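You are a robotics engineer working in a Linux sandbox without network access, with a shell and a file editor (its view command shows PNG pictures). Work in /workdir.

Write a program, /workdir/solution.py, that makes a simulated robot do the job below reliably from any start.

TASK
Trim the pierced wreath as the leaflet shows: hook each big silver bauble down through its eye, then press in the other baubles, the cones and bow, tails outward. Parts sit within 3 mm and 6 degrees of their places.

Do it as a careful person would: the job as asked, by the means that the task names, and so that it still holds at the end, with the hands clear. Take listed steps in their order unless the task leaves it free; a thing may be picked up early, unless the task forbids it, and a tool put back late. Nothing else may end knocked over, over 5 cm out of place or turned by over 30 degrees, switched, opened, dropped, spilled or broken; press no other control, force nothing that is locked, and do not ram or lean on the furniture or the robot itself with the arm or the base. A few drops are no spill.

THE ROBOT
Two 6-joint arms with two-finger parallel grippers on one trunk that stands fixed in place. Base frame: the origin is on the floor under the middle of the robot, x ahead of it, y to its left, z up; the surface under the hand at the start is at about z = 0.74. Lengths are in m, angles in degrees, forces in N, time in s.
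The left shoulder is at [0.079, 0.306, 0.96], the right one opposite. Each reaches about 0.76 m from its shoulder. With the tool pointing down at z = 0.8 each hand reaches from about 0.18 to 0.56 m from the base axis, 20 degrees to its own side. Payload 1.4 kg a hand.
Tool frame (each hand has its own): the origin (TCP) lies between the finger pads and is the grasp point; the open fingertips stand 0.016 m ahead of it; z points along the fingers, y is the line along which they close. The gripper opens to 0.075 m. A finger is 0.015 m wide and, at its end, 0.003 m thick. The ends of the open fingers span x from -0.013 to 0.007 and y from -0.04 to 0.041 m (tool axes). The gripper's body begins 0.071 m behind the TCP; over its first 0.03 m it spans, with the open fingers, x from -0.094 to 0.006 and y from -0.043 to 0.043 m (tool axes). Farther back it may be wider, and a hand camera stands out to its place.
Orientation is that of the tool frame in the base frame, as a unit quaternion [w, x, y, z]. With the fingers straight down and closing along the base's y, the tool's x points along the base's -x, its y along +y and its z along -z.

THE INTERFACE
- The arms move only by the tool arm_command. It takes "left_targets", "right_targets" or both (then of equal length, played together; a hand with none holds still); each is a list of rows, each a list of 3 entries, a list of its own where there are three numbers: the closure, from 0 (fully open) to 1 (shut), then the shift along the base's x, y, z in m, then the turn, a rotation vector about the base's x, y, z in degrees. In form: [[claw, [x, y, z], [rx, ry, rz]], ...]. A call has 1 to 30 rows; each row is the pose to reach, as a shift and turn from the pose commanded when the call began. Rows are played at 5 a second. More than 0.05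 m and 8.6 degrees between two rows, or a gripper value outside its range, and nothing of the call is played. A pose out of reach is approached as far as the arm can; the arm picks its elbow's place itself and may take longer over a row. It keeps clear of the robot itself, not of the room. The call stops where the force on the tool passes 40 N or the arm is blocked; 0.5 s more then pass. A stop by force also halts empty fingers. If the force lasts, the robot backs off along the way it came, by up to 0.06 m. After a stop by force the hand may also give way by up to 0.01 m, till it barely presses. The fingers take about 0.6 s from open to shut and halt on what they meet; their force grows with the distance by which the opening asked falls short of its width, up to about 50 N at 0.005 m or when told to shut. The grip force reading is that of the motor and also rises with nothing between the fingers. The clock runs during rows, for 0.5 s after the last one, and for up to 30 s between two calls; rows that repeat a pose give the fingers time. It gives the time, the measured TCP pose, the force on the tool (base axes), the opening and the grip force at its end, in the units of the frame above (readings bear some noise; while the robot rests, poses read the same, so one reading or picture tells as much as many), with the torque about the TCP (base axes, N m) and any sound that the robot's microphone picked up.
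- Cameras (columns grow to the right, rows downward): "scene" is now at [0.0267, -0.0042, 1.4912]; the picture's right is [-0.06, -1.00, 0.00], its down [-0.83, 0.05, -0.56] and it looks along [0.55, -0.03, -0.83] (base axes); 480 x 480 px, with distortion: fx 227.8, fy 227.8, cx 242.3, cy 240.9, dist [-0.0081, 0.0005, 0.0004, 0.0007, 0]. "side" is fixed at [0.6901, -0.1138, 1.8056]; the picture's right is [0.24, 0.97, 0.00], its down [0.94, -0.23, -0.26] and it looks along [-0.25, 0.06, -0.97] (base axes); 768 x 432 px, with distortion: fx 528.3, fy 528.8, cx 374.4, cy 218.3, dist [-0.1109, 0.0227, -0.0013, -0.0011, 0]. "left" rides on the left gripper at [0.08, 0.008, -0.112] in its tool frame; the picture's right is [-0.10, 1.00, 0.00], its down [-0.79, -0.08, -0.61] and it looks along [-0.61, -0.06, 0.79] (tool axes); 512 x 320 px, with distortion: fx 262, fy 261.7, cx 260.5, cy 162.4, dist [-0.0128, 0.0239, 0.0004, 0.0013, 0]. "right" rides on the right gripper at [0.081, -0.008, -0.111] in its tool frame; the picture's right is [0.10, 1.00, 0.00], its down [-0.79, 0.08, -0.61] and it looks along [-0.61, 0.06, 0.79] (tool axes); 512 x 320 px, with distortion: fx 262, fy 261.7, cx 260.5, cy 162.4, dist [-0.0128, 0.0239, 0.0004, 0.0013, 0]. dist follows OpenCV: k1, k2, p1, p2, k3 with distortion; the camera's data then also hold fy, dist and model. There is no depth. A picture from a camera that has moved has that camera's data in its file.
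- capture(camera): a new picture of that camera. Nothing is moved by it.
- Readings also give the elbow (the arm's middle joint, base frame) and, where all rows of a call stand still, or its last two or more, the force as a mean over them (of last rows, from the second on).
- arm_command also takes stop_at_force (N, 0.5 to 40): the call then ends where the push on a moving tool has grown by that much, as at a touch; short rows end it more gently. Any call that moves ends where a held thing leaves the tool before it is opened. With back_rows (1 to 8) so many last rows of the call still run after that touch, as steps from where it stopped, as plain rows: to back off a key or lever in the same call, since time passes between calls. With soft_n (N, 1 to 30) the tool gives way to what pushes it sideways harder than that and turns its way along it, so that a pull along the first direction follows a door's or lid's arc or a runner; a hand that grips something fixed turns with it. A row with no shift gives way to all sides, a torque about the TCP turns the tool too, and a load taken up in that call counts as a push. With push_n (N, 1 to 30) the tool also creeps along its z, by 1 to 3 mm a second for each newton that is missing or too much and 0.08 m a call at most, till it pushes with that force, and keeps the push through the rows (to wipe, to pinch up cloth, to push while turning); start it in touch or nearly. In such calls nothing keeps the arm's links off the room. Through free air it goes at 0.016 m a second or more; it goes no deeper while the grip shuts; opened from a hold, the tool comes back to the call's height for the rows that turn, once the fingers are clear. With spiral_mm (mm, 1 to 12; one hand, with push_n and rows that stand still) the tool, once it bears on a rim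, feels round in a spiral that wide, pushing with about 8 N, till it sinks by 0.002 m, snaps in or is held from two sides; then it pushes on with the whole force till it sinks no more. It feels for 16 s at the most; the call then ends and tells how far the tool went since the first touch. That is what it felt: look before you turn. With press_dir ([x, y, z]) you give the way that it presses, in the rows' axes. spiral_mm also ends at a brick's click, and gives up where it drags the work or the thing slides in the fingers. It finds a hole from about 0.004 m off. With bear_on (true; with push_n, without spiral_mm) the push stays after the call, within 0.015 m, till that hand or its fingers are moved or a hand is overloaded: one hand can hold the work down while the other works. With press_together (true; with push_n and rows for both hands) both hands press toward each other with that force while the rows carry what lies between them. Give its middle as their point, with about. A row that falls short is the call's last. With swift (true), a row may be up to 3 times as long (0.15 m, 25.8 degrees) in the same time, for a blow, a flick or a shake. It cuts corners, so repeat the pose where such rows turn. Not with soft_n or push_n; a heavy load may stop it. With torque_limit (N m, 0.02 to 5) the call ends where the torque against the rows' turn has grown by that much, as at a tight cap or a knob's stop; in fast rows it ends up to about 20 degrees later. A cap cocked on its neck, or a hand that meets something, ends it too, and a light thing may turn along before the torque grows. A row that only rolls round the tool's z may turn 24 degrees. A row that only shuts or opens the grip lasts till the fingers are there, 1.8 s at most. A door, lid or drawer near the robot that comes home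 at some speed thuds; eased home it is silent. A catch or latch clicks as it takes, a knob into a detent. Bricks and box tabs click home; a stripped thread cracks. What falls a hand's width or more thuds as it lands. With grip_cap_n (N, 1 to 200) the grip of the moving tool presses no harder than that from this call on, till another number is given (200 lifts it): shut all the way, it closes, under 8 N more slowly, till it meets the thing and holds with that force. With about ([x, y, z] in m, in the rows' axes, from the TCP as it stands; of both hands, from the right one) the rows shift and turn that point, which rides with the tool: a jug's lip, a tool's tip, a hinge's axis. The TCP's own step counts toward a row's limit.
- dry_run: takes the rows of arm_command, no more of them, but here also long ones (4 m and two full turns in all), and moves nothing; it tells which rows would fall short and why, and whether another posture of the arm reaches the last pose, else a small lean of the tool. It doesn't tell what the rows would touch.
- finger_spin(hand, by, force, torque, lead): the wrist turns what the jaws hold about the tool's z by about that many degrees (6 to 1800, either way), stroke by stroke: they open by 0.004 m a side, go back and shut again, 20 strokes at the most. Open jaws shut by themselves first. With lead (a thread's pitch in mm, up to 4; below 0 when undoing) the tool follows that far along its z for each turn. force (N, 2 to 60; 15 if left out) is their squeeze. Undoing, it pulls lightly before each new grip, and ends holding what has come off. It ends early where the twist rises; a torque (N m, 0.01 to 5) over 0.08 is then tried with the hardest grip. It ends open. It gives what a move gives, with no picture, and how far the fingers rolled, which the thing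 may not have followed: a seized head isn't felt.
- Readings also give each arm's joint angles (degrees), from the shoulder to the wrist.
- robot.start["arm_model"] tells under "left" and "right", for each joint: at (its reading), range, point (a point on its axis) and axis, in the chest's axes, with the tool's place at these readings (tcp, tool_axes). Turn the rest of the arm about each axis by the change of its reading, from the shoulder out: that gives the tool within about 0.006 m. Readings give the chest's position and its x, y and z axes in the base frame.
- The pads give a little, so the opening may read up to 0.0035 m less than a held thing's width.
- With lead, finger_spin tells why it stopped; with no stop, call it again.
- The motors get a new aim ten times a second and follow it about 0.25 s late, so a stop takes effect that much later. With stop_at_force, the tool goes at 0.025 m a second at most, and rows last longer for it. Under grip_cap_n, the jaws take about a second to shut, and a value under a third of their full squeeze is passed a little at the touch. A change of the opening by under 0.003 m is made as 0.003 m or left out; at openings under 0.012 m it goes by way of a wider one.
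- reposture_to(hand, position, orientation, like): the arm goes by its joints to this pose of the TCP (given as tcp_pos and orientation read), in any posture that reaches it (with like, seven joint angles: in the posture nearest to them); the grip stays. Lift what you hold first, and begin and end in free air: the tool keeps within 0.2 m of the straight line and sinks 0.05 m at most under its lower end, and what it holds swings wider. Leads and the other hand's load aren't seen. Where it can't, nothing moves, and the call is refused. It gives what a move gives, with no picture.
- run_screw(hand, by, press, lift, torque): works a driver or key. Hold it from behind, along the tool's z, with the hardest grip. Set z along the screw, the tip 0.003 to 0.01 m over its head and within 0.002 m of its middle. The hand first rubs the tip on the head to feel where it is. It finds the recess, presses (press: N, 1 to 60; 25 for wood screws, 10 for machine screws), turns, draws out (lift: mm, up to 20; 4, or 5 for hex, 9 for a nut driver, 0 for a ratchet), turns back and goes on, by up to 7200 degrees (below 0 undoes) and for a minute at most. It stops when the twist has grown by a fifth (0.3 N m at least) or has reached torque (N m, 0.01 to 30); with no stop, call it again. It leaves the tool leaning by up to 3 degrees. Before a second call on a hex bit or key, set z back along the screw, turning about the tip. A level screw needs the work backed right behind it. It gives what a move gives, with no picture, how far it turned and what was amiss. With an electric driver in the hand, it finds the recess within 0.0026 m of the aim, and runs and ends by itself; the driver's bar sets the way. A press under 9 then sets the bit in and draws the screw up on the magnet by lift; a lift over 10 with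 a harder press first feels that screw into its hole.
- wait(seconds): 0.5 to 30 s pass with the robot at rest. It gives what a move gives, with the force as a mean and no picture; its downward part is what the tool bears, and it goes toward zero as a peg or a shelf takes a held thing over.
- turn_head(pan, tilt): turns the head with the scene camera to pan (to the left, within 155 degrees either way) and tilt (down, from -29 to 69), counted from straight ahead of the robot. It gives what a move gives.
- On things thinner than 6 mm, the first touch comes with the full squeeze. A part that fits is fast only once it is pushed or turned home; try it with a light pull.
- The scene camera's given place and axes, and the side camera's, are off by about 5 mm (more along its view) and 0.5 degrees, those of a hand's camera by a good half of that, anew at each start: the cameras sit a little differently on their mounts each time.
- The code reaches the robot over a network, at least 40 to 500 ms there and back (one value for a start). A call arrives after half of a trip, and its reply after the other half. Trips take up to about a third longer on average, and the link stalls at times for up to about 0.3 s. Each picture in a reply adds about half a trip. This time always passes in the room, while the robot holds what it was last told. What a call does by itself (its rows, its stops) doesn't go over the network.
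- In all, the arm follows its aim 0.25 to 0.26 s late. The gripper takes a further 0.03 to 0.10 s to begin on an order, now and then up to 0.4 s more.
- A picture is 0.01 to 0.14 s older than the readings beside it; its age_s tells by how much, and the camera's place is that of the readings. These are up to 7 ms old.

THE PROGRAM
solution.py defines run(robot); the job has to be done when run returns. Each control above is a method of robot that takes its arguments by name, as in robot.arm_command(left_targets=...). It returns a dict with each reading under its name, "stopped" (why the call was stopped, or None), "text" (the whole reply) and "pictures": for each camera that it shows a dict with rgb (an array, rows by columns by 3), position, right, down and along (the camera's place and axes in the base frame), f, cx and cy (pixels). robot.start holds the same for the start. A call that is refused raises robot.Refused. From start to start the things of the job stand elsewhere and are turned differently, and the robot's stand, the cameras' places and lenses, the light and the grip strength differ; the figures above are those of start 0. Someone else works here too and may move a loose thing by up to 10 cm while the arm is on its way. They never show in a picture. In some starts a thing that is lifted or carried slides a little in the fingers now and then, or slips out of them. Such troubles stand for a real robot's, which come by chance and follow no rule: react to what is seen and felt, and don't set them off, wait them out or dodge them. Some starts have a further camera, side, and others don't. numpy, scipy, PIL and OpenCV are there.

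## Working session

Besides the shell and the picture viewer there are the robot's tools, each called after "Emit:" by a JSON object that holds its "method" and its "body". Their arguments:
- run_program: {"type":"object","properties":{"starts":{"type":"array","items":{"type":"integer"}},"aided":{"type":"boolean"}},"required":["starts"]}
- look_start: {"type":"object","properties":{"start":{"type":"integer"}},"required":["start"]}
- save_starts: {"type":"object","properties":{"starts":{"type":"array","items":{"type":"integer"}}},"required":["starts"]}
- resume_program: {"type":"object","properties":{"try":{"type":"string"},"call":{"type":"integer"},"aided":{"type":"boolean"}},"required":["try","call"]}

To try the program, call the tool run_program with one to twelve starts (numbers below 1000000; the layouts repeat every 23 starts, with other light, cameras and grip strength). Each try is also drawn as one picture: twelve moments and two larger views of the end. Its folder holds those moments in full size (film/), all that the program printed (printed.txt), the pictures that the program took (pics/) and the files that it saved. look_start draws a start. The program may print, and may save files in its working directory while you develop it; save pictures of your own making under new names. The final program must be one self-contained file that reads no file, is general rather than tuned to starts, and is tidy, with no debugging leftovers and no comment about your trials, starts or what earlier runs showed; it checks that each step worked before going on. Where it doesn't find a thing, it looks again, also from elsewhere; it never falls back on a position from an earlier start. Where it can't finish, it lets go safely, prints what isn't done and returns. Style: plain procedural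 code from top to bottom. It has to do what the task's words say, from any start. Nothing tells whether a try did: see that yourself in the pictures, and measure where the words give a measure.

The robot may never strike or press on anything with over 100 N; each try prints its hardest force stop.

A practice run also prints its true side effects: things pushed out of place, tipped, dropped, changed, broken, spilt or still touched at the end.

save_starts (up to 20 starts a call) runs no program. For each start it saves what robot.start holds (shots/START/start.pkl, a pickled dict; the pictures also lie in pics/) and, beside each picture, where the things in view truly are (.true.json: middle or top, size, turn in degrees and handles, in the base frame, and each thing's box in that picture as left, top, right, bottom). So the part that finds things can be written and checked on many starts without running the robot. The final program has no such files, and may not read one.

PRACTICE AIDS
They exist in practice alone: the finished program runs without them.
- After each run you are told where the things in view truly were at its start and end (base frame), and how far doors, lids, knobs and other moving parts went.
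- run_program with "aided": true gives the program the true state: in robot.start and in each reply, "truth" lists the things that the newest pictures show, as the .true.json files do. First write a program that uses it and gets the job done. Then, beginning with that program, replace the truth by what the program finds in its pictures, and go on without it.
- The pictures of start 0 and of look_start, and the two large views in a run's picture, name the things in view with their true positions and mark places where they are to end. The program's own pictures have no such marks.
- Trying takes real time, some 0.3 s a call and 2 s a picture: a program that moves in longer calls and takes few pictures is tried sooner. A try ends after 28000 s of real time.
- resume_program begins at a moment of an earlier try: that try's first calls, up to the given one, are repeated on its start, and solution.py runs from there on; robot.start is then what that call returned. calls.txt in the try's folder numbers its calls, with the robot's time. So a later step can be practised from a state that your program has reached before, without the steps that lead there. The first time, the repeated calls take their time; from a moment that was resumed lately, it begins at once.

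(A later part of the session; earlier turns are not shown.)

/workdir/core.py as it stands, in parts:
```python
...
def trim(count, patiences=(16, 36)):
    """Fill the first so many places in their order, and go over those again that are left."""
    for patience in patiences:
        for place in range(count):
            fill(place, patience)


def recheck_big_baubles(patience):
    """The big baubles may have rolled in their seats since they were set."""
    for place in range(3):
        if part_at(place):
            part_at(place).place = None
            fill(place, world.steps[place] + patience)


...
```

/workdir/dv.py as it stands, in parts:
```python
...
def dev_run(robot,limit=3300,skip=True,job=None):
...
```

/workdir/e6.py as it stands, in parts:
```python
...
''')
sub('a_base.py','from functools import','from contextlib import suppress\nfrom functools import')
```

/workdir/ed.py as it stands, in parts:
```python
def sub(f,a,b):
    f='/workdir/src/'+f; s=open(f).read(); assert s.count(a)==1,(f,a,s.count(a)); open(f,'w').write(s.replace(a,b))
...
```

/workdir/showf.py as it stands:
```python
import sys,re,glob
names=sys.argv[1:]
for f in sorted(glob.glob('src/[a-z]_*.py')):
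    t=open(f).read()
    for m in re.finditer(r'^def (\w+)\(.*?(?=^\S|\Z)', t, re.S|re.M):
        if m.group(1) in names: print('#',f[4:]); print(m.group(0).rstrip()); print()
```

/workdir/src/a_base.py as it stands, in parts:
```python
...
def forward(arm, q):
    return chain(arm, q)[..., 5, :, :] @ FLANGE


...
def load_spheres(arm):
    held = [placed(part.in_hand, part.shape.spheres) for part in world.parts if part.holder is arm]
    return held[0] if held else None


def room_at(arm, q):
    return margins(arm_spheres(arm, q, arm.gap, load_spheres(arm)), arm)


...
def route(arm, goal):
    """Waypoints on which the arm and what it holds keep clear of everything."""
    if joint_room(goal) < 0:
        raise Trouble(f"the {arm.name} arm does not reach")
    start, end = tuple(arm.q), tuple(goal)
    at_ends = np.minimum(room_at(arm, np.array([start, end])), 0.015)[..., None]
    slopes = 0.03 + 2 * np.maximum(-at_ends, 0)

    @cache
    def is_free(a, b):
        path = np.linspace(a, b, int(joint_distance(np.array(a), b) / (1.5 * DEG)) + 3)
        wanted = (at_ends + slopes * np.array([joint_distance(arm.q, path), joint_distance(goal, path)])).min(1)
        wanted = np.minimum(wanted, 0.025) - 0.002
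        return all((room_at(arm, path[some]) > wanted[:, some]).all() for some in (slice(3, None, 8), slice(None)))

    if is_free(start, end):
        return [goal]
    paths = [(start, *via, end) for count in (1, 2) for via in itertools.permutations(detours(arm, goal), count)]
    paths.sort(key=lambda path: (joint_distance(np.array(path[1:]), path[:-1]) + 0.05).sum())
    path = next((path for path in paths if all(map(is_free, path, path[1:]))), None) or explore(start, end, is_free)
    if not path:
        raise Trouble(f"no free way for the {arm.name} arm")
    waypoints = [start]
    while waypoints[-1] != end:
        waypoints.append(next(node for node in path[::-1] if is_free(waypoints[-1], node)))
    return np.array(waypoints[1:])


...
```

```bash
cd /workdir && python3 - <<'E'
from ed import *
sub('a_base.py','''    """Waypoints on which the arm and what it holds keep clear of everything."""''','''    """Waypoints on which the arm and what it holds keep clear of everything, the latter also of the table's near edge."""''')
sub('a_base.py','''    slopes = 0.03 + 2 * np.maximum(-at_ends, 0)
''','''    slopes = 0.03 + 2 * np.maximum(-at_ends, 0)
    edge = -1 if load_spheres(arm) is None else min(*forward(arm, np.array([start, end]))[:, 0, 3], 0.29) - 0.015
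''')
sub('a_base.py','''        return all((room_at(arm, path[some]) > wanted[:, some]).all() for some in (slice(3, None, 8), slice(None)))''','''        return (forward(arm, path)[:, 0, 3] > edge).all() and all(
            (room_at(arm, path[some]) > wanted[:, some]).all() for some in (slice(3, None, 8), slice(None)))''')
E
python3 build.py && python3 lint.py core && cp -r src src_054
```

```text
unused ['run', 'say']
```

```bash
cd /workdir && cat > solution.py <<'E'
import sys
sys.path.insert(0, '/workdir')
import dv
def job():
    dv.trim(3); dv.trim(6); dv.recheck_big_baubles(8)
def run(robot):
    dv.dev_run(robot, limit=2200, job=job)
E
cp solution.py x_six.py
```

```text
(no output)
```

Emit:
{"method": "run_program", "body": {"starts": [3,12,5], "aided": true}}

```text
start 3: the program ran to its end; ended at 2211 s after 992 calls; force stops 0; side effects: none; picture: runs/054_start3/film.png
truly, at the start (base frame, m): pierced wreath middle [0.53, 0.004, 0.756], turned -2.0 degrees; big eyed bauble middle [0.396, 0.31, 0.786], turned -149.0 degrees; big eyed bauble middle [0.471, 0.31, 0.786], turned -149.0 degrees; big eyed bauble middle [0.546, 0.31, 0.786], turned -149.0 degrees; beaded wreath hook middle [0.338, 0.222, 0.744], turned 32.0 degrees; capless red bauble middle [0.38, -0.266, 0.782], turned -90.0 degrees; capless gold bauble middle [0.38, -0.338, 0.782], turned -90.0 degrees; beaded wreath hook middle [0.322, 0.115, 0.744], turned -25.0 degrees; capless red bauble middle [0.503, -0.469, 0.758], turned 110.0 degrees; capless gold bauble middle [0.624, -0.488, 0.758], turned 84.0 degrees; beaded wreath hook middle [0.652, 0.234, 0.744], turned 62.0 degrees; capless red bauble middle [0.445, -0.166, 0.758], turned 35.0 degrees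; capless gold bauble middle [0.733, -0.242, 0.763], turned 66.0 degrees; stemmed pine cone middle [0.346, -0.205, 0.753], turned -76.0 degrees; stemmed pine cone middle [0.723, -0.284, 0.753], turned 93.0 degrees; velvet bow middle [0.374, -0.447, 0.754], turned -24.0 degrees
truly, at the end (base frame, m): pierced wreath middle [0.536, 0.002, 0.756], turned -3.0 degrees; big eyed bauble middle [0.433, -0.039, 0.788], turned -162.0 degrees; big eyed bauble middle [0.547, 0.113, 0.788], turned -89.0 degrees; big eyed bauble middle [0.637, -0.049, 0.788], turned 150.0 degrees; beaded wreath hook middle [0.509, 0.113, 0.769], turned 56.0 degrees; capless red bauble middle [0.38, -0.266, 0.782], turned -90.0 degrees; capless gold bauble middle [0.38, -0.338, 0.782], turned -90.0 degrees; beaded wreath hook middle [0.42, -0.003, 0.769], turned -5.0 degrees; capless red bauble middle [0.503, -0.469, 0.758], turned 110.0 degrees; capless gold bauble middle [0.624, -0.488, 0.758], turned 84.0 degrees; beaded wreath hook middle [0.637, -0.017, 0.769], turned 33.0 degrees; capless red bauble middle [0.445, -0.166, 0.758], turned 35.0 degrees; capless gold bauble middle [0.733, -0.242, 0.763], turned 66.0 degrees; stemmed pine cone middle [0.346, -0.205, 0.753], turned -76.0 degrees; stemmed pine cone middle [0.723, -0.284, 0.753], turned 93.0 degrees; velvet bow middle [0.374, -0.447, 0.754], turned -24.0 degrees
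TIME UP
t 2210 unfilled [3, 5, 6, 7, 8, 9, 10, 11, 12, 13, 14] steps [6, 2, 3, 16, 5, 4, 0, 0, 0, 0, 0, 0, 0, 0, 0]
bad [(0, 'silver', [2.0, 1.0, 0.0], 117, 82)]

start 12: the program ran to its end; ended at 1026 s after 523 calls; force stops 0; side effects: none; picture: runs/054_start12/film.png
truly, at the start (base frame, m): pierced wreath middle [0.417, 0.037, 0.756], turned -90.0 degrees; big eyed bauble middle [0.296, 0.36, 0.786], turned -149.0 degrees; big eyed bauble middle [0.371, 0.36, 0.786], turned -149.0 degrees; big eyed bauble middle [0.446, 0.36, 0.786], turned -149.0 degrees; beaded wreath hook middle [0.419, 0.23, 0.744], turned -65.0 degrees; capless red bauble middle [0.253, -0.208, 0.782], turned -86.0 degrees; capless gold bauble middle [0.232, -0.409, 0.758], turned 75.0 degrees; beaded wreath hook middle [0.236, 0.257, 0.744], turned 0.0 degrees; capless red bauble middle [0.375, -0.352, 0.758], turned 87.0 degrees; capless gold bauble middle [0.319, -0.276, 0.782], turned -86.0 degrees; beaded wreath hook middle [0.557, 0.301, 0.744], turned 46.0 degrees; capless red bauble middle [0.377, -0.2, 0.782], turned -86.0 degrees; capless gold bauble middle [0.7, -0.288, 0.758], turned 33.0 degrees; stemmed pine cone middle [0.563, -0.345, 0.753], turned 3.0 degrees; stemmed pine cone middle [0.686, -0.233, 0.753], turned 53.0 degrees; velvet bow middle [0.484, -0.229, 0.77], turned -86.0 degrees
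truly, at the end (base frame, m): pierced wreath middle [0.417, 0.038, 0.756], turned -90.0 degrees; big eyed bauble middle [0.372, 0.139, 0.788], turned 109.0 degrees; big eyed bauble middle [0.372, -0.063, 0.788], turned 69.0 degrees; big eyed bauble middle [0.528, 0.033, 0.788], turned -177.0 degrees; beaded wreath hook middle [0.407, -0.067, 0.769], turned -90.0 degrees; capless red bauble middle [0.253, -0.208, 0.782], turned -86.0 degrees; capless gold bauble middle [0.232, -0.409, 0.758], turned 75.0 degrees; beaded wreath hook middle [0.406, 0.154, 0.771], turned -90.0 degrees; capless red bauble middle [0.375, -0.352, 0.758], turned 87.0 degrees; capless gold bauble middle [0.319, -0.276, 0.782], turned -86.0 degrees; beaded wreath hook middle [0.534, 0.067, 0.77], turned -90.0 degrees; capless red bauble middle [0.377, -0.2, 0.782], turned -86.0 degrees; capless gold bauble middle [0.7, -0.288, 0.758], turned 33.0 degrees; stemmed pine cone middle [0.563, -0.345, 0.753], turned 3.0 degrees; stemmed pine cone middle [0.686, -0.233, 0.753], turned 53.0 degrees; velvet bow middle [0.484, -0.229, 0.77], turned -86.0 degrees
t 1026 unfilled [6, 7, 8, 9, 10, 11, 12, 13, 14] steps [4, 3, 3, 3, 4, 5, 0, 0, 0, 0, 0, 0, 0, 0, 0]
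bad []

start 5: the program ran to its end; ended at 1285 s after 593 calls; force stops 0; side effects: none; picture: runs/054_start5/film.png
truly, at the start (base frame, m): pierced wreath middle [0.467, -0.063, 0.756], turned -90.0 degrees; big eyed bauble middle [0.346, 0.26, 0.786], turned -149.0 degrees; big eyed bauble middle [0.421, 0.26, 0.786], turned -149.0 degrees; big eyed bauble middle [0.496, 0.26, 0.786], turned -149.0 degrees; beaded wreath hook middle [0.269, 0.231, 0.744], turned 88.0 degrees; capless red bauble middle [0.37, -0.219, 0.762], turned 112.0 degrees; capless gold bauble middle [0.274, -0.365, 0.758], turned 92.0 degrees; beaded wreath hook middle [0.485, 0.132, 0.744], turned 9.0 degrees; capless red bauble middle [0.392, -0.317, 0.782], turned -90.0 degrees; capless gold bauble middle [0.392, -0.389, 0.782], turned -90.0 degrees; beaded wreath hook middle [0.371, 0.338, 0.744], turned 117.0 degrees; capless red bauble middle [0.611, -0.264, 0.758], turned 174.0 degrees; capless gold bauble middle [0.353, -0.46, 0.758], turned -151.0 degrees; stemmed pine cone middle [0.525, -0.495, 0.753], turned -53.0 degrees; stemmed pine cone middle [0.659, -0.412, 0.753], turned 0.0 degrees; velvet bow middle [0.56, -0.353, 0.77], turned -90.0 degrees
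truly, at the end (base frame, m): pierced wreath middle [0.467, -0.063, 0.756], turned -90.0 degrees; big eyed bauble middle [0.421, 0.038, 0.788], turned 108.0 degrees; big eyed bauble middle [0.421, -0.164, 0.788], turned 72.0 degrees; big eyed bauble middle [0.577, -0.069, 0.788], turned -175.0 degrees; beaded wreath hook middle [0.456, 0.053, 0.769], turned -90.0 degrees; capless red bauble middle [0.37, -0.219, 0.762], turned 108.0 degrees; capless gold bauble middle [0.274, -0.365, 0.758], turned 92.0 degrees; beaded wreath hook middle [0.456, -0.168, 0.769], turned -89.0 degrees; capless red bauble middle [0.392, -0.317, 0.782], turned -90.0 degrees; capless gold bauble middle [0.392, -0.389, 0.782], turned -90.0 degrees; beaded wreath hook middle [0.583, -0.034, 0.77], turned -86.0 degrees; capless red bauble middle [0.611, -0.264, 0.758], turned 174.0 degrees; capless gold bauble middle [0.353, -0.46, 0.758], turned -151.0 degrees; stemmed pine cone middle [0.525, -0.495, 0.753], turned -53.0 degrees; stemmed pine cone middle [0.659, -0.412, 0.753], turned 0.0 degrees; velvet bow middle [0.56, -0.353, 0.77], turned -90.0 degrees
t 1285 unfilled [6, 7, 8, 9, 10, 11, 12, 13, 14] steps [3, 3, 3, 4, 4, 7, 0, 0, 0, 0, 0, 0, 0, 0, 0]
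bad []
```

```bash
cd /workdir && python3 lg.py 054_start3 0 9999 s | cut -c1-190 | head -150
```

```text
S 0 n 2 t 7
the silver part is not where it was
S 0 n 31 t 76
 plan cost 4.4 edges 112937 legs [(L,57,12),(put,0,16),(R,57,37),(put,0,37)]
the right arm stopped: row 20 (row 20: the arm cant take that pose from this posture; short by 0.007 m and 1 degrees)
 plan cost 3.7 edges 98969 legs [(put,0,19),(R,57,39),(put,0,39)]
no free way for the right arm*
S 0 n 78 t 188
the wreath is not where it was
 wreath again [0.9 0.9] [529.8 2.2] [530.4 3.3]
S 0 n 87 t 201
 plan cost 2.3 edges 2570 legs [(R,57,41),(put,0,40)]
S 0 n 133 t 298
the wreath is not where it was
 wreath again [0.9 0.9] [530.2 1.4] [529.8 2.2]
S 0 n 141 t 313
S 1 n 150 t 333
 plan cost 2.1 edges 2566 legs [(L,57,9),(put,0,11)]
S 1 n 190 t 418
S 2 n 197 t 433
 plan cost 2.1 edges 1695 legs [(L,57,23),(put,0,23)]
S 2 n 228 t 500
 plan cost 2.1 edges 1965 legs [(L,57,14),(put,0,17)]
S 2 n 264 t 574
S 3 n 269 t 582
 plan cost 0 edges 63966 legs
 no plan at start 0 at goal 3294
 plan cost 0 edges 63820 legs
 no plan at start 0 at goal 4002
there is no way to bring the hook part to its place
S 3 n 274 t 594
 plan cost 12.3 edges 71228 legs [(L,19,37),(put,0,37),(R,19,4),(L,8,pass),(put,0,52)]
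the left board was not where it had been
S 3 n 348 t 760
 plan cost 11.9 edges 69279 legs [(L,19,37),(put,0,37),(R,19,7),(L,8,pass),(put,0,50)]
S 3 n 396 t 851
 plan cost 6.9 edges 95659 legs [(R,19,4),(L,8,pass),(put,0,51)]
S 3 n 433 t 935
 plan cost 3.9 edges 4795 legs [(put,0,51)]
 eye [-7.5 2 -0] [116 0 2] [150 0 2] proof 0 lead 0 T631,-46,788/160/116
 eye [0.5 -0.5 -0] [157 4 13] [191 5 16] proof 2 lead 1 T631,-46,788/160/116
 eye [-0.1 -0.1 -0] [208 9 26] [252 13 34] proof 7 lead 5 T631,-46,788/160/116
 eye [-8.8 1.8 -0] [252 16 29] [298 23 57] proof 5 lead 1 T631,-46,788/160/116
 eye [-6.8 2.4 0] [30 15 19] [45 18 21] proof 5 lead 1 T631,-46,788/160/118
 eye [-2.7 0.6 -0] [71 15 30] [86 26 42] proof 4 lead 3 T631,-46,788/160/118
 eye [-2.5 0.6 -0] [97 22 47] [112 31 59] proof 12 lead 8 T631,-46,788/160/118
 eye [-0.2 -0.1 -0] [137 19 59] [152 37 74] proof 7 lead 1 T631,-46,788/160/118
   ~wreath 530,4,756/-2/0>533,3,756/-2/0 n474
the wreath is not where it was
 wreath again [0.9 0.9] [533.3 2.2] [530.2 1.4]
S 3 n 481 t 1040
the hook part is not where it was
S 3 n 510 t 1120
 plan cost 9.9 edges 96459 legs [(R,19,19),(put,0,19),(R,19,10),(L,8,pass),(put,0,54)]
S 3 n 540 t 1182
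 plan cost 7.3 edges 89805 legs [(R,19,12),(L,8,pass),(put,0,51)]
S 3 n 576 t 1260
 plan cost 4.2 edges 4015 legs [(put,0,51)]
 plan cost 0 edges 106136 legs
 no plan at start 0 at goal 2915
 plan cost 4.4 edges 3918 legs [(put,0,52)]
 eye [7.9 -4 0] [65 0 0] [80 0 0] proof 0 lead 0 T635,-48,788/150/117
 eye [7.5 -5.2 -0] [118 2 14] [140 4 15] proof 2 lead 0 T635,-48,788/150/117
 eye [-2.3 0.4 -0] [184 15 30] [209 18 36] proof 9 lead 4 T635,-48,788/150/117
 eye [5.1 -2.6 -0] [231 7 39] [253 13 46] proof 10 lead 2 T635,-48,788/150/117
 eye [7.5 -3.9 0] [0 0 0] [0 0 0] proof 0 lead 0 T635,-48,788/150/117
 eye [-8.3 2.1 0] [54 8 14] [55 12 20] proof 3 lead 1 T635,-48,788/150/117
 eye [-5 0.8 -0] [111 14 22] [116 18 37] proof 5 lead 2 T635,-48,788/150/117
 eye [4.9 -3.3 -0] [164 10 25] [173 12 43] proof 8 lead 2 T635,-48,788/150/117
S 3 n 636 t 1403
the wreath is not where it was
 wreath again [0.8 0.9] [533.5 2.1] [533.3 2.2]
S 3 n 654 t 1457
   ~wreath 533,3,756/-2/0>535,2,756/-2/0 n674
S 3 n 680 t 1514
 plan cost 0 edges 54268 legs
 no plan at start 0 at goal 5052
 plan cost 0 edges 56187 legs
 no plan at start 0 at goal 5553
there is no way to bring the hook part to its place
S 3 n 691 t 1538
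the wreath is not where it was
 wreath again [0.9 0.9] [535.8 1.8] [533.5 2.1]
S 3 n 704 t 1567
there is no room to swing the hook
S 3 n 711 t 1594
the hook part does not show in its place
 wreath again [0.8 0.9] [535.5 1.6] [535.8 1.8]
S 3 n 723 t 1625
the hook part does not show in its place
the left arm stopped: stopped in row 13 (left hand): the arm was blocked; the commanded pose is now the measured one
 wreath again [0.9 0.8] [534.8 -0.3] [535.5 1.6]
S 4 n 737 t 1650
 plan cost 3.9 edges 59758 legs [(L,19,1),(R,8,pass),(put,0,30)]
S 4 n 767 t 1719
 plan cost 1.2 edges 51356 legs [(put,0,30)]
 eye [-0.1 0.5 0] [104 19 40] [112 22 42] proof 24 lead 25 T432,-39,789/-163/112
 eye [0.8 0 0] [32 9 20] [33 11 20] proof 9 lead 6 T432,-39,789/-163/112
 eye [0.3 0.5 0] [61 12 40] [64 18 40] proof 13 lead 12 T432,-39,789/-163/112
 eye [0.1 0.8 0] [110 20 56] [118 27 59] proof 19 lead 20 T432,-39,789/-163/112
the hook part does not go in
S 4 n 799 t 1780
 plan cost 1.1 edges 50606 legs [(put,0,26)]
no free way for the left arm*
 eye [0.2 0.5 0] [124 19 57] [136 27 61] proof 23 lead 25 T432,-39,789/-163/112
 eye [0.9 -0.3 -0] [34 10 19] [34 12 20] proof 7 lead 4 T432,-39,788/-163/115
 eye [0.6 -0.1 -0] [64 15 38] [66 17 40] proof 13 lead 13 T433,-39,788/-163/115
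 eye [0.7 -0.1 -0] [112 21 59] [117 26 62] proof 21 lead 19 T433,-39,788/-163/115
the hook part does not go in
S 4 n 827 t 1837
 plan cost 1.2 edges 53876 legs [(put,0,27)]
 eye [0.5 -0.7 -0] [145 21 56] [165 31 63] proof 20 lead 23 T432,-39,788/-162/117
 eye [0.2 -0.8 -0] [33 8 20] [34 12 20] proof 7 lead 7 T432,-39,788/-162/117
 eye [-1.3 0 0] [60 14 34] [65 18 40] proof 10 lead 11 T432,-39,788/-162/117
 eye [0.2 -0.7 -0] [105 20 55] [109 26 61] proof 16 lead 20 T432,-39,788/-162/117
S 4 n 860 t 1910
S 5 n 865 t 1921
 plan cost 0 edges 105855 legs
 no plan at start 0 at goal 29152
 plan cost 0 edges 118724 legs
 no plan at start 0 at goal 28604
 strokes left 1000 85 39 best 0.047
 strokes right 1000 79 31 best 0.048
 stroke right gain 0.048 0.168 tilt 28 [3.1 -90 0] to [-3.2 -67.4 99.8 -14.3 -59.3 84.4 -9.8 -56.9 97.6] grip cost 4 [1 1 1]
S 5 n 892 t 1984
 plan cost 5.5 edges 123321 legs [(L,19,6),(R,8,pass),(put,0,45)]
S 5 n 927 t 2070
 plan cost 2.9 edges 30216 legs [(put,0,45)]
the wreath is not where it was
 wreath again [0.8 0.9] [535.6 1] [534.8 -0.3]
S 5 n 941 t 2099
 plan cost 3 edges 30703 legs [(put,0,45)]
 eye [1.2 0.6 -0] [103 14 34] [112 20 40] proof 13 lead 13 T547,113,788/-89/117**
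 eye [1.3 0.5 -0] [167 20 48] [188 28 59] proof 18 lead 20 T547,113,788/-89/117
 eye [0.7 2.9 -0] [36 3 17] [42 3 18] proof 8 lead 4 T547,113,788/-90/118
 eye [1.1 0.9 -0] [102 11 32] [118 17 40] proof 11 lead 10 T547,113,788/-90/118
 eye [1.4 0.9 -0] [159 16 40] [187 25 56] proof 12 lead 9 T547,113,788/-90/118
 eye [1.3 0.9 -0] [206 25 57] [235 37 78] proof 15 lead 8 T547,113,788/-90/118
Not done: the hook part at -9 degrees on the wreath.
Not done: the hook part at 102 degrees on the wreath.
Not done: the red part at 55 degrees on the wreath.
Not done: the red part at -56 degrees on the wreath.
Not done: the red part at -124 degrees on the wreath.
Not done: the gold part at 12 degrees on the wreath.
Not done: the gold part at 168 degrees on the wreath.
Not done: the gold part at 124 degrees on the wreath.
Not done: the cone part at 34 degrees on the wreath.
Not done: the cone part at 145 degrees on the wreath.
Not done: the bow part at -90 degrees on the wreath.
VERDICT [(0,silver,[2.0,1.0,0],117,82),(1,silver,[0.0,1.0,0],118,92),(2,silver,[1.0,1.0,0],117,92),(3,hook,[-3.0,-3.0,0],0,126),(4,hook,[-0.0,1.0,0],0,88),(5,hook,[-6.0,6.0,0],0,149),(6,red,
```

```bash
cd /workdir && python3 lg.py 054_start5 480 9999 | cut -c1-170 | tail -62; python3 lg.py 054_start12 0 9999 s | grep -c " eye"; python3 lg.py 054_start12 0 9999 s | grep " eye" | cut -c1-120
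```

```text
S 5 n 498 t 1060
 examine hook [588.4 -35.8 771.4] z [0.79 0.29 -0.54] [47 15 6] [70 26 8] proof 1 T584,-36,770/-96/0
 examine hook [583.3 -37.2 783.8] z [-0.22 -0.05 0.97] [114 9 21] [133 16 22] proof 10 T584,-36,770/-96/0
 examine hook [582.2 -37.6 784.5] z [-0.02 0.04 1] [132 18 18] [157 20 18] proof 27 T584,-36,770/-96/0
 swung [0.5 -1.1 -0 -1 -0.3 -6] [132 17 18] [158 20 18] sd 0.8 T584,-36,770/-96/0
 off [-0 -0.3 -0 -1.1 -0.3 0] True True
 swing by 6 of 6 left 0 cost 3.3 lean 56 [0.1 1.2]
 before the grip [-0.2 -0 -0 -0 0 -0.1] [17 5 2] [31 6 2]
 at grip [-0.6 0 -2.4 0.1 -0.4 0.1] n=524 gap 0 [snap]
 swung [0.9 -1.4 -0.1 -0.1 -0.1 -11.2] [5 6 0] [24 6 0] sd 1.9 T584,-35,769/-90/1
 late 0 [-1.9 0.9 -1.4 -1.1 -2 0.1] n=536 gap 0 [snap]
S 5 n 539 t 1159
 examine hook [582.4 -36.2 783.8] z [-0.7 -0.7 -0.12] [82 13 6] [95 29 15] proof -2 T583,-34,770/-86/0
 examine hook [581.1 -36 784.6] z [0.01 0.01 1] [101 14 14] [133 16 17] proof 17 T583,-34,770/-86/0
 examine hook [581.1 -36.1 784.6] z [0 0.01 1] [137 20 22] [175 23 26] proof 34 T583,-34,770/-86/0
 swung [-0.6 0.4 0.1 -0.4 0.2 4] [137 20 21] [175 23 26] sd 0.9 T583,-34,770/-86/0
 off [-0.2 -0.1 0.1 -0.4 0.2 0] True True
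 swing by -4 of -4 right 0 cost 0.8 lean 29 [1.2 -0.2]
 before the grip [0.5 -1.6 -0.1 0.2 0.1 -0.1] [22 3 0] [31 7 0]
 at grip [-0.2 -0.6 -0.8 -0 0.1 -0.2] n=564 gap 0 [snap]
 swung [-0.5 0.6 -0 0.1 0.1 5] [9 4 0] [25 7 0] sd 2.4 T583,-34,770/-86/0
 late 0 [0.7 0.2 0.2 -0.5 0.2 -0.1] n=566 gap 0 [snap]
S 5 n 569 t 1228
 examine hook [581.2 -35.9 784.5] z [0.01 -0.01 1] [73 14 17] [95 14 18] proof 17 T583,-34,770/-86/0
 swung [-0.5 0.5 -0 -0 0.4 3.3] [73 14 17] [95 14 18] sd 1.4 T583,-34,770/-86/0
 off [-0.2 0.1 -0 -0 0.4 -0] True True
S 0 n 575 t 1242
 examine silver [410.9 -162.8 792.2] z [0.01 -0 1] [111 30 34] [121 35 40] proof 23 T421,-164,788/72/114
 off [-0.2 -0.3 0.8 0.2 0.6 1.5] True True
S 1 n 581 t 1258
 examine silver [411.7 34 792] z [0.02 -0.02 1] [124 19 28] [150 26 36] proof 15 T421,38,788/108/115
 off [0.1 -0.4 0.6 1.3 0.9 -1.8] True True
S 2 n 586 t 1269
 examine silver [575.7 -79.2 791.6] z [-0 0.02 1] [133 30 40] [151 32 42] proof 27 T577,-69,788/-175/115
 off [-0.1 0.1 0.2 -1.1 -0.2 3.1] True True
Not done: the red part at 55 degrees on the wreath.
Not done: the red part at -56 degrees on the wreath.
Not done: the red part at -124 degrees on the wreath.
Not done: the gold part at 12 degrees on the wreath.
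Not done: the gold part at 168 degrees on the wreath.
Not done: the gold part at 124 degrees on the wreath.
Not done: the cone part at 34 degrees on the wreath.
Not done: the cone part at 145 degrees on the wreath.
Not done: the bow part at -90 degrees on the wreath.
VERDICT [(0,silver,[0.0,-1.0,0],114,91),(1,silver,[0.0,1.0,0],115,89),(2,silver,[-1.0,0.0,0],115,93),(3,hook,[-0.0,-0.0,0],0,91),(4,hook,[0.0,0.0,0],0,90),(5,hook,[-1.0,1
16
 eye [-0.1 -0.8 0] [101 16 32] [113 21 37] proof 16 lead 18 T372,-64,788/70/113
 eye [0.3 0.2 0] [54 10 16] [76 11 18] proof 8 lead 5 T372,-64,788/71/113
 eye [0.3 0.2 0] [117 18 33] [152 20 38] proof 15 lead 7 T372,-64,788/71/113
 eye [0.3 0.2 0] [189 23 48] [227 28 56] proof 20 lead 17 T372,-64,788/71/113
 eye [-1.6 1.7 -0] [79 7 21] [90 10 21] proof 2 lead 0 T372,138,788/109/115
 eye [2.9 -9.2 0] [138 17 34] [164 21 49] proof 12 lead 6 T372,138,788/109/115
 eye [-1.3 0.8 -0] [189 21 44] [220 29 59] proof 9 lead 7 T372,138,788/109/115
 eye [-2 2 -0] [245 23 60] [295 35 75] proof 13 lead 12 T372,138,788/109/115
 eye [1.9 -8.7 0] [48 0 0] [51 0 0] proof 0 lead 0 T372,138,788/109/115
 eye [0.2 -1.5 -0] [104 6 12] [115 7 19] proof 2 lead 2 T372,138,788/109/115
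 eye [0.1 -1.3 -0] [146 14 30] [182 16 38] proof 6 lead 3 T372,138,788/109/115
 eye [0.1 -1.3 -0] [183 22 44] [223 27 57] proof 13 lead 7 T372,138,788/109/115
 eye [-0.2 0.7 0] [102 18 33] [112 21 41] proof 15 lead 8 T528,32,789/-178/111
 eye [-0.1 0.7 0] [148 27 51] [170 34 62] proof 24 lead 19 T528,32,789/-178/111
 eye [-0.5 0.4 0] [34 8 18] [36 8 19] proof 9 lead 9 T528,32,789/-177/111*
 eye [-0.4 1.2 0] [100 18 35] [112 19 38] proof 22 lead 21 T528,32,789/-177/111
```

```bash
cd /workdir && python3 lg.py 054_start3 433 735 | cut -c1-170 | grep -v "^ eye" | head -120
```

```text
S 3 n 433 t 935
 plan cost 3.9 edges 4795 legs [(put,0,51,3.9)]
   ~hook 479,260,872/-148/100>623,-12,811/28/1 n438
 in hand [1.7 0.4 -2.4 0.3 5 1] [0 26 6] [2 30 7] proof 15 doubt [0.8 1.2] T322,115,744/-25/90
 in hand [2.1 0.3 -3 0.5 4 1.4] [0 41 6] [1 42 7] proof 26 doubt [0.7 1] T322,115,744/-25/90
   ~hook 623,-12,811/28/1>625,-13,812/28/1 n449
   ~hook 625,-13,812/28/1>633,-17,811/30/4 n455
 ready [-0.7 0.3 -2 0.3 0.3 -0.2] n=455 gap 7
   ~hook 633,-17,811/30/4>633,-18,800/30/4 n456
 through [-1.1 1.3 -2.6 0.4 0.5 0.1] n=456 gap 7
   ~hook 633,-18,800/30/4>633,-17,798/30/3 n457
 through [-0.5 0.2 -1.3 0.1 0.6 0.1] n=457 gap 7
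 above [-0.2 0.6 0.1 -0.1 0.2 0.1] n=457 gap 7
   ~hook 633,-17,798/30/3>631,-16,790/30/3 n458
 sunk [1 0.4 3.7 -0.2 -0.1 0.1] stays -0.7 n=458 gap 7
   ~eyed 538,114,787/-89/116>546,112,788/-89/116 n467
   ~hook 631,-16,790/30/3>636,-17,783/30/4 n467
   ~wreath 530,4,756/-2/0>536,1,756/-2/0 n467
   ~eyed+ 428,-40,789/-162/110>433,-40,789/-162/111 n467
   ~eyed++ 631,-46,788/160/116>635,-49,788/160/117 n467
 bears 2 [-4.6 1.4 -10.3 0.1 1.2 -0.2] n=468 gap 7
   ~wreath 536,1,756/-2/0>539,0,756/-3/0 n469
   ~eyed 433,-40,789/-162/111>436,-41,789/-163/111 n469
   ~eyed+ 546,112,788/-89/116>550,110,788/-90/116 n469
   ~eyed++ 635,-49,788/160/117>639,-51,788/159/117 n469
   ~hook 636,-17,783/30/4>638,-18,777/30/5 n470
 bears 4 [-7 1.9 -4.4 0.4 2 -0.3] n=470 gap 7
   ~wreath 539,0,756/-3/0>533,3,756/-2/0 n474
   ~eyed 436,-41,789/-163/111>431,-39,789/-162/112 n474
   ~eyed+ 550,110,788/-90/116>544,113,788/-89/117 n474
   ~eyed++ 639,-51,788/159/117>635,-47,788/151/117 n474
   ~hook 638,-18,777/30/5>507,-1,744/96/90 n476
the wreath is not where it was
 wreath again [0.9 0.9] [533.3 2.2] [530.2 1.4]
S 3 n 481 t 1040
 examine hook [617 4.2 786.6] z [-0.15 0.77 0.62] [0 29 2] [95 35 9] proof 20 T507,-1,744/96/90
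 examine hook [617.9 -2.7 780.4] z [-0.11 0.77 0.63] [0 22 2] [118 25 5] proof 16 T507,-1,744/96/90
 examine cone [742.8 -160.5 759] z [-0.41 0.77 0.49] [29 0] [88 0] proof 0 T723,-284,753/93/90
 examine cone [742.2 -159.9 760.2] z [-0.39 0.76 0.52] [38 0] [132 0] proof 0 T723,-284,753/93/90
 examine cone [488.4 63.5 757.2] z [0.99 0.01 -0.12] [11 0] [34 0] proof 0 T346,-205,753/-76/90
 examine cone [505.5 77.2 757.8] z [-0.22 -0.96 -0.19] [15 0] [46 0] proof 0 T346,-205,753/-76/90
the hook part is not where it was
S 3 n 510 t 1120
 examine hook [522.4 -0.39 743.5] z [0.99 0.11 -0.01] [65 36 13] [103 36 18] proof 46 T507,-1,744/96/90
 off [-121.8 28.1 -40.5 -9.5 89.5 0] False False
 plan cost 9.9 edges 96459 legs [(R,19,19,1.3),(put,0,19,1.3),(R,19,10,1.1),(L,8,pass,1.8),(put,0,54,4.4)]
 before the grip [-0.7 0.1 -0.1 -0 0 0] [29 18 8] [34 18 9]
 at grip [-0.1 0.1 1.8 0.8 -1.2 0.1] n=527 gap 28.5
 closed on 19.4 n=528 gap 18.4
   ~hook 507,-1,744/96/90>369,-156,750/33/89 n533
 above [-0.3 -0 -0.2 0.2 -0.3 0] n=533 gap 18.4
   ~hook 369,-156,750/33/89>366,-158,744/33/90 n534
 sunk [0.7 0.4 0.9 0.3 -0.6 -0] stays -0.9 n=534 gap 18.4
 bears [0.7 0.4 0.8 0.3 -0.6 0] n=535 gap 18.4
 left at [-0.7 -0.4 -0.7 -0.3 0.6 -0]
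S 3 n 540 t 1182
 examine hook [373.8 -172.5 745.6] z [0.56 -0.83 -0.05] [80 32 14] [119 34 16] proof 50 T366,-158,744/32/90
 off [-261.9 -147.9 -40.5 74.7 50.2 0] False False
 plan cost 7.3 edges 89805 legs [(R,19,12,1.1),(L,8,pass,1.9),(put,0,51,4.2)]
 before the grip [0.7 0.3 0 -0 0 -0.7] [27 18 9] [38 18 9]
 at grip [1.3 0.9 0.9 0.1 -0.5 0] n=558 gap 28.5
   ~hook 366,-158,744/33/90>366,-161,744/35/89 n559
 closed on 19.4 n=559 gap 18.6
   ~hook 366,-161,744/35/89>517,244,844/-151/91 n563
 to pass [3.5 0.3 -1.1 -0.7 1.7 -0.3] [47 4 6] [73 9 9] proof -0 T322,115,744/-25/90
 at grip [-0.9 -0.4 0.1 0.1 -0.3 -0.2] n=570 gap 21
 closed on 7.9 n=571 gap 7
S 3 n 576 t 1260
 plan cost 4.2 edges 4015 legs [(put,0,51,4.2)]
   ~hook 517,244,844/-151/91>626,-11,810/28/1 n579
 in hand [1.2 0.1 -0.7 0.7 1.9 1.6] [0 29 6] [1 29 7] proof 16 doubt [0.9 1.6] T322,115,744/-25/90
   ~hook 626,-11,810/28/1>628,-11,811/28/1 n583
 in hand [2.4 2.1 -2.8 1.8 4.1 0] [0 28 10] [11 39 12] proof 18 doubt [0.5 1.4] T322,115,744/-25/90
 in hand [2.4 0.1 -2.5 0.6 11.6 1.9] [0 40 10] [9 52 15] proof 16 doubt [0.6 1.1] T322,115,744/-25/90
 plan cost 0 edges 106136 legs
 no plan at start 0 at goal 2915
   ~hook 628,-11,811/28/1>634,-12,804/30/10 n587
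 in hand [0.6 -0.1 -0.8 0.8 -10.2 0.4] [0 26 6] [2 29 7] proof 14 doubt [0.5 0.7] T322,115,744/-25/90
 plan cost 4.4 edges 3918 legs [(put,0,52,4.4)]
   ~hook 634,-12,804/30/10>631,-12,809/31/1 n593
 in hand [0.9 0.1 -1.2 0.2 0.4 -0.1] [0 27 8] [1 30 9] proof 23 doubt [0.8 1] T322,115,744/-25/90
   ~hook 631,-12,809/31/1>635,-15,808/31/2 n615
 ready [-0.5 -0.1 1.1 0.3 0.2 -0] n=615 gap 7
   ~hook 635,-15,808/31/2>636,-15,799/30/2 n616
 through [-0.6 0.3 -0.9 0.2 0.5 0.1] n=616 gap 7
 above [0.7 -0.4 0.5 -0 0.1 0.1] n=616 gap 7
   ~hook 636,-15,799/30/2>634,-14,792/30/1 n617
 sunk [0.9 -0.6 2.7 0 -0 0.1] stays 0.3 n=619 gap 7
   ~hook 634,-14,792/30/1>634,-14,790/30/1 n623
   ~hook 634,-14,790/30/1>635,-15,778/30/2 n629
 bears 2 [-0.2 -0.1 -4.3 -0 0.1 0.1] n=629 gap 7
   ~hook 635,-15,778/30/2>635,-15,769/30/2 n630
 press 8 n=630 gap 7 [snap]
 left at [0.7 -0.3 -4.3 -0.1 -0.1 -0.1]
S 3 n 636 t 1403
 examine hook [634.7 -14.9 784.2] z [-0.02 0.01 1] [71 2 15] [82 2 17] proof 21 T635,-16,769/30/1
 swung [-3.2 -3.2 -0.3 -0.2 0.1 30.5] [67 2 17] [82 2 17] sd 1.1 T635,-16,769/30/1
 off [-0.1 0.4 -0.3 -0.2 0.1 -0] True True
 swing by -31 of -31 right 0.034 cost 3.3 lean 38 [0.4 2.5]
the wreath is not where it was
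 wreath again [0.8 0.9] [533.5 2.1] [533.3 2.2]
S 3 n 654 t 1457
 examine hook [635.4 -15.5 784.4] z [-0.03 0.01 1] [71 3 15] [91 7 18] proof 20 T635,-16,769/30/1
 swung [-3 -3.3 -0.1 -0.9 -0.2 31.4] [68 5 15] [91 7 18] sd 1.3 T635,-16,769/30/1
 off [0.2 0.4 -0.1 -0.8 -0.5 0] True True
 swing by -19 of -31 left -0.034 cost 6.1 lean 47 [0 0.2]
 before the grip [0.3 -0.6 0.1 0 -0.1 0.3] [27 1 6] [37 1 7]
 at grip [-0.1 -0.9 -0.2 -0.1 -0.3 -0] n=665 gap 33.9 [snap]
 swung [-3.2 -3.5 -0 -0.1 0.1 30] [1 0 5] [14 0 7] sd 3.7 T635,-16,769/31/0
 late 0 [-0.5 -0.7 -0.5 -0.4 -0.7 0.1] n=668 gap 33.9 [snap]
   ~wreath 533,3,756/-2/0>535,2,756/-2/0 n674
   ~eyed 544,113,788/-89/117>546,113,788/-89/117 n674
   ~hook 635,-15,769/30/2>637,-17,770/32/1 n674
 swung [-2.8 -2.9 -0 0 -0 26] [1 1 3] [17 1 7] sd 2.1 T637,-17,770/32/1
 late 0 [0.1 0.1 -0.7 -0.1 -0.3 0.1] n=675 gap 33.9 [snap]
   ~eyed 635,-47,788/151/117>636,-49,788/150/117 n676
 swung [-2.6 -2.5 -0 -0 0 22.8] [0 0 3] [16 0 7] sd 4 T637,-17,770/33/1
 late 0 [-0.2 0.1 -0.5 -0.2 -0 0.2] n=677 gap 33.9 [snap]
S 3 n 680 t 1514
 examine hook [639.5 -19.1 783.7] z [-0.94 0.34 0.08] [66 14 0] [73 36 0] proof -1 T637,-17,769/33/0
```

```bash
cd /workdir && python3 showf.py register find_wreath_again locate_wreath look_at_wreath; grep -n "^def " src/b_wreath.py; cat src/g_hands.py
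```

```text
# b_wreath.py
def register(view):
    """Set a view's pose right by the wreath, if it shows enough of that; gives the correction that this takes."""
    fit = fit_wreath(view, inverse(world.wreath) @ view.pose, (5, 3, 2, 2), (0.4 * MM, 0.06 * DEG))
    correction = world.wreath @ fit.camera @ inverse(view.pose)
    print("  register", view.arm.name, fit.shares, fit.counts, difference(inverse(correction) @ world.wreath, world.wreath) * np.repeat([1e3, 1 / DEG], 3))  #D
    if ((fit.shares < [0.4, 0.22]) & (fit.counts > 50)).any() and not world.wreath_sure:
        raise WreathLost("the wreath is not where it was")
    view.registered = (fit.shares > [0.55, 0.38]).all()
    view.slack = 1 if view.registered else 3
    view.pose = world.wreath @ fit.camera if view.registered else view.pose
    return correction if view.registered else np.eye(4)

# b_wreath.py
def look_at_wreath(arm, near=0.3, far=0.42):
    """A picture of the whole wreath from above."""
    park(other_arm(arm))
    q, cameras = (column[:200] for column in standpoints(arm, world.wreath[:3, 3], near, far, 40 * DEG))
    ring = carry(world.wreath, polar(near / 2, np.arange(0, 360, 10) * DEG))
    return look_from_best(arm, q, 4 * np.array([seen(arm.view, ring, camera).mean() for camera in cameras]), 0.03)

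# b_wreath.py
def find_wreath_again():
    """Find the wreath after it may have been moved, and take what is on it along."""
    world.floor = TABLE + 0.07
    try:
        for arm in sorted(world.arms.values(), key=lambda arm: load_spheres(arm) is not None) * 2:
            view = look_at_wreath(arm)
            fit = search_wreath(view, 0.13)
            print("  wreath again", fit.shares, levelled(view.pose @ inverse(fit.camera), WREATH_TOP)[:2, 3] * 1e3, world.wreath[:2, 3] * 1e3)  #D
            if fit.shares.min() > 0.45:
                move = levelled(view.pose @ inverse(fit.camera), WREATH_TOP) @ inverse(world.wreath)
                for part in world.parts:
                    part.pose = move @ part.pose if is_on_wreath(part.pose) else part.pose
                agreed = norm(difference(move @ world.wreath, world.wreath) * [1, 1, 1, 0, 0, 0.1]) < 0.004
                world.wreath = move @ world.wreath
                if agreed:
                    return
    finally:
        world.floor, world.wreath_sure = TABLE, True

5:def project(view, points, T=None):
18:def rays(view, pixels):
24:def sample(image, pixels):
36:def gripper_pieces(gap):
44:def blot(view, pieces, grow):
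51:def make_view(picture, arm=None):
70:def look(arm=None):
76:def in_sight(eye, points, spheres):
86:def seen(view, points, T=None):
90:def table_map(view, T, low, high, cell):
97:def standpoints(arm, target, near, far, slant=60 * DEG):
108:def safe_ones(arm, q, merit, count, room=0.015):
118:def look_from_best(arm, q, merit, room=0.015):
141:def greenness(rgb):
145:def ball_rims(eye, centres, radius):
154:def wreath_outline(eye):
179:def edge_profiles(image, pixels, normals, reach):
189:def strongest(slide, strength, merit):
202:def fit_wreath(view, camera, reaches, spread):
237:def centre_on_green(view, camera, span):
252:def spins_of_holes(view, camera, span):
272:def search_wreath(view, span):
281:def levelled(T, height):
285:def glance_at_wreath():
301:def is_on_wreath(T):
305:def register(view):
324:def predicted_cameras(arm, q, lean, unknowns, wreath):
330:def solve_errors(views, wreath):
358:def sensitivity(arm, q):
366:def sight_wreath(arm, covariance, rough):
384:def surprise(view, covariance):
390:def look_at_wreath(arm, near=0.3, far=0.42):
398:def find_wreath_again():
418:def balance_colours(arm, views):
427:def calibrate():


# ---------------------------------------------------------------- fine moves

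# Joints stick and then slip, the elbow by several millimetres, so near the work it is kept still.
JOINT_SETS = np.array(list(itertools.product((False, True), repeat=6)))[1:]
SLIP = np.array([0.06, 0.15, 0.4, 0.14, 0.17, 0.12])
SHOULDER, ELBOW = np.eye(6)[1], np.eye(6)[2]
PINCH = np.array([0, 0, 0.01])


def way_up(T):
    """Straight up from a pose, or slanting forward where the trunk hangs over it."""
    return unit(UP + np.multiply.outer(between(T[..., 0, 3], 0.23, 0.19), [0.7, 0, 0]))


def way_out(T):
    """The steepest direction in which the open fingers at the tool pose T can leave what lies between them."""
    return unit(way_up(T) - T[..., :3, 1] * (T[..., :3, 1] * way_up(T)).sum(-1, keepdims=True))


def creep(arm, waypoints):
    """Pass through close joint waypoints. Moving joints are led by their friction, which is learnt on the spot;
    the aims of the others are put in the middle of it, so that they do not slip."""
    goal = waypoints[-1]
    moving = np.abs(goal - arm.q) > 0.03 * DEG
    way = (np.sign(goal - arm.q) * moving).astype(int)
    goal, joints = goal + 0.8 * (way - arm.lean) * moving * UNLOADED * BACKLASH, np.arange(6)
    lead = friction_lag(arm, goal, way * [1.1, 1.15, 1, 1, 0.9, 0.9]) + arm.leads[way, joints]
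    aims = [arm.aim]
    for q in [*waypoints[:-1], goal]:
        aims += ramp(arm, aims[-1], np.where(moving, q, arm.q) + lead, 0.4)
    play(arm, aims[1:] + aims[-1:] * 3)
    arm.way = way
    arm.leads[way, joints] += np.clip(0.8 * (goal - arm.q), -0.3 * DEG, 0.5 * DEG) * moving


def miss_at(arm, goal, point):
    """The step from the tool to the pose goal, taken at a point that is given in the tool frame."""
    return difference(goal @ pose(point), tool_of(arm) @ pose(point))


def leverage(arm, q, point):
    """How a point of the tool moves and turns with each joint."""
    return jacobian(arm, q, carry(true_tool(arm, q), point[None])[0])


def steer(arm, goal, point, across=0.6 * MM, along=2 * MM):
    """Bring a point of the tool finely to a pose, moving only the joints that are worth it.
    It may miss by so much across and along the arc on which the shoulder moves it."""
    arc = unit(leverage(arm, arm.q, point)[:3, 1])
    weights = np.eye(6) * 2 / DEG
    weights[:3, :3] = 2 * (np.eye(3) / across + np.outer(arc, arc) * (1 / along - 1 / across))
    for _ in range(10):
        miss = weights @ miss_at(arm, goal, point)
        if norm(miss[:3]) < 2 and norm(miss[3:]) < 3.5:
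            return True
        A = weights @ leverage(arm, arm.q, point) * DEG
        parts = A * JOINT_SETS[:, None, :]
        steps = np.linalg.solve(np.swapaxes(parts, 1, 2) @ parts + 2 * np.eye(6), (miss @ parts)[..., None])[..., 0]
        costs = ((steps @ A.T - miss) ** 2).sum(1) + 2 * (steps ** 2).sum(1) + JOINT_SETS @ (SLIP ** 2 * (A ** 2).sum(0))
        creep(arm, [arm.q + steps[costs.argmin()] * DEG])
    return False


def elbow_still(arm, q, goal, point):
    """Joint angles near q, with the same elbow, that put a point of the tool where the pose goal has it."""
    weights = np.repeat([1 / (0.3 * MM), 1 / DEG], 3)
    for _ in range(4):
        miss = difference(goal @ pose(point), true_tool(arm, q, arm.lean) @ pose(point)) * weights
        q = q + np.linalg.lstsq(leverage(arm, q, point) * weights[:, None] * (1 - ELBOW), miss, rcond=None)[0]
    return q, norm(miss)


def glide(arm, goal, point=PINCH, step=0.005):
    """Move a point of the tool on a straight line to a pose nearby, with the elbow still if that will do."""
    start = tool_of(arm) @ pose(point)
    change = difference(goal @ pose(point), start)
    count = int(max(norm(change[:3]) / step, norm(change[3:]) * 0.1 / step)) + 1
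    poses = nudged(start, np.linspace(0, 1, count + 1)[:, None] * change) @ pose(-point)
    if elbow_still(arm, arm.q, goal, point)[1] < 1.6:
        line = np.array([elbow_still(arm, arm.q, T, point)[0] for T in poses])
    else:
        line = joints_for(arm, poses, arm.lean)
    if joint_room(line).min() < -DEG:
        raise Trouble(f"the {arm.name} arm cannot go straight on")
    creep(arm, line[1:] - line[0] + arm.q)


def joints_at(arm, goal):
    q = joints_for(arm, goal, arm.lean)
    if np.isnan(q).any():
        raise Trouble(f"the {arm.name} arm does not reach")
    return q


def short_of(arm, goal, point, shift):
    """The pose, off the pose goal by a shift, from which the tool gets there with the elbow still."""
    q, turned = elbow_still(arm, joints_at(arm, goal), shifted(goal, shift), point)
    return true_tool(arm, q, arm.lean) if turned < 4 and joint_room(q) > 0 else shifted(goal, shift)


def on_arc(arm, goal, point, rise):
    """The pose, higher than the pose goal by rise, from which the shoulder alone lowers the tool there."""
    q = joints_at(arm, goal)
    return true_tool(arm, q + SHOULDER * rise / leverage(arm, q, point)[2, 1], arm.lean)


def sink(arm, goal, point):
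    """Lower the tool by the shoulder alone, gently, to the height of the pose goal; gives how far it stays above."""
    for _ in range(3):
        above = -miss_at(arm, goal, point)[2]
        if above > 0.4 * MM:
            creep(arm, [arm.q - SHOULDER * above / leverage(arm, arm.q, point)[2, 1]])
    return -miss_at(arm, goal, point)[2]


def aim_to_press(arm, q, force, point):
    """The aim at which the soft joints, at the angles q, press with a force at a point of the tool."""
    give = leverage(arm, q, point)[:3].T @ force / STIFFNESS
    return np.clip(q + give + friction_lag(arm, q, np.clip(give / DEG, -1, 1)), *LIMITS)


def bear(arm, force, point, peak=None):
    """Press with a force at a point of the tool, after a short push with the force peak if one is given."""
    arm.way, arm.leads = np.zeros(6), np.minimum(np.abs(arm.leads), 0.3 * DEG) * np.sign(arm.leads)
    aims, pace = [arm.aim], 0.3 if peak is None else 0.6
    for push in [force] if peak is None else [peak, force]:
        aims += ramp(arm, aims[-1], aim := aim_to_press(arm, arm.q, push, point), pace) + [aim] * 3
    play(arm, aims[1:])


def relax(arm):
    """Take all force off the tool."""
    bear(arm, np.zeros(3), np.zeros(3))
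```

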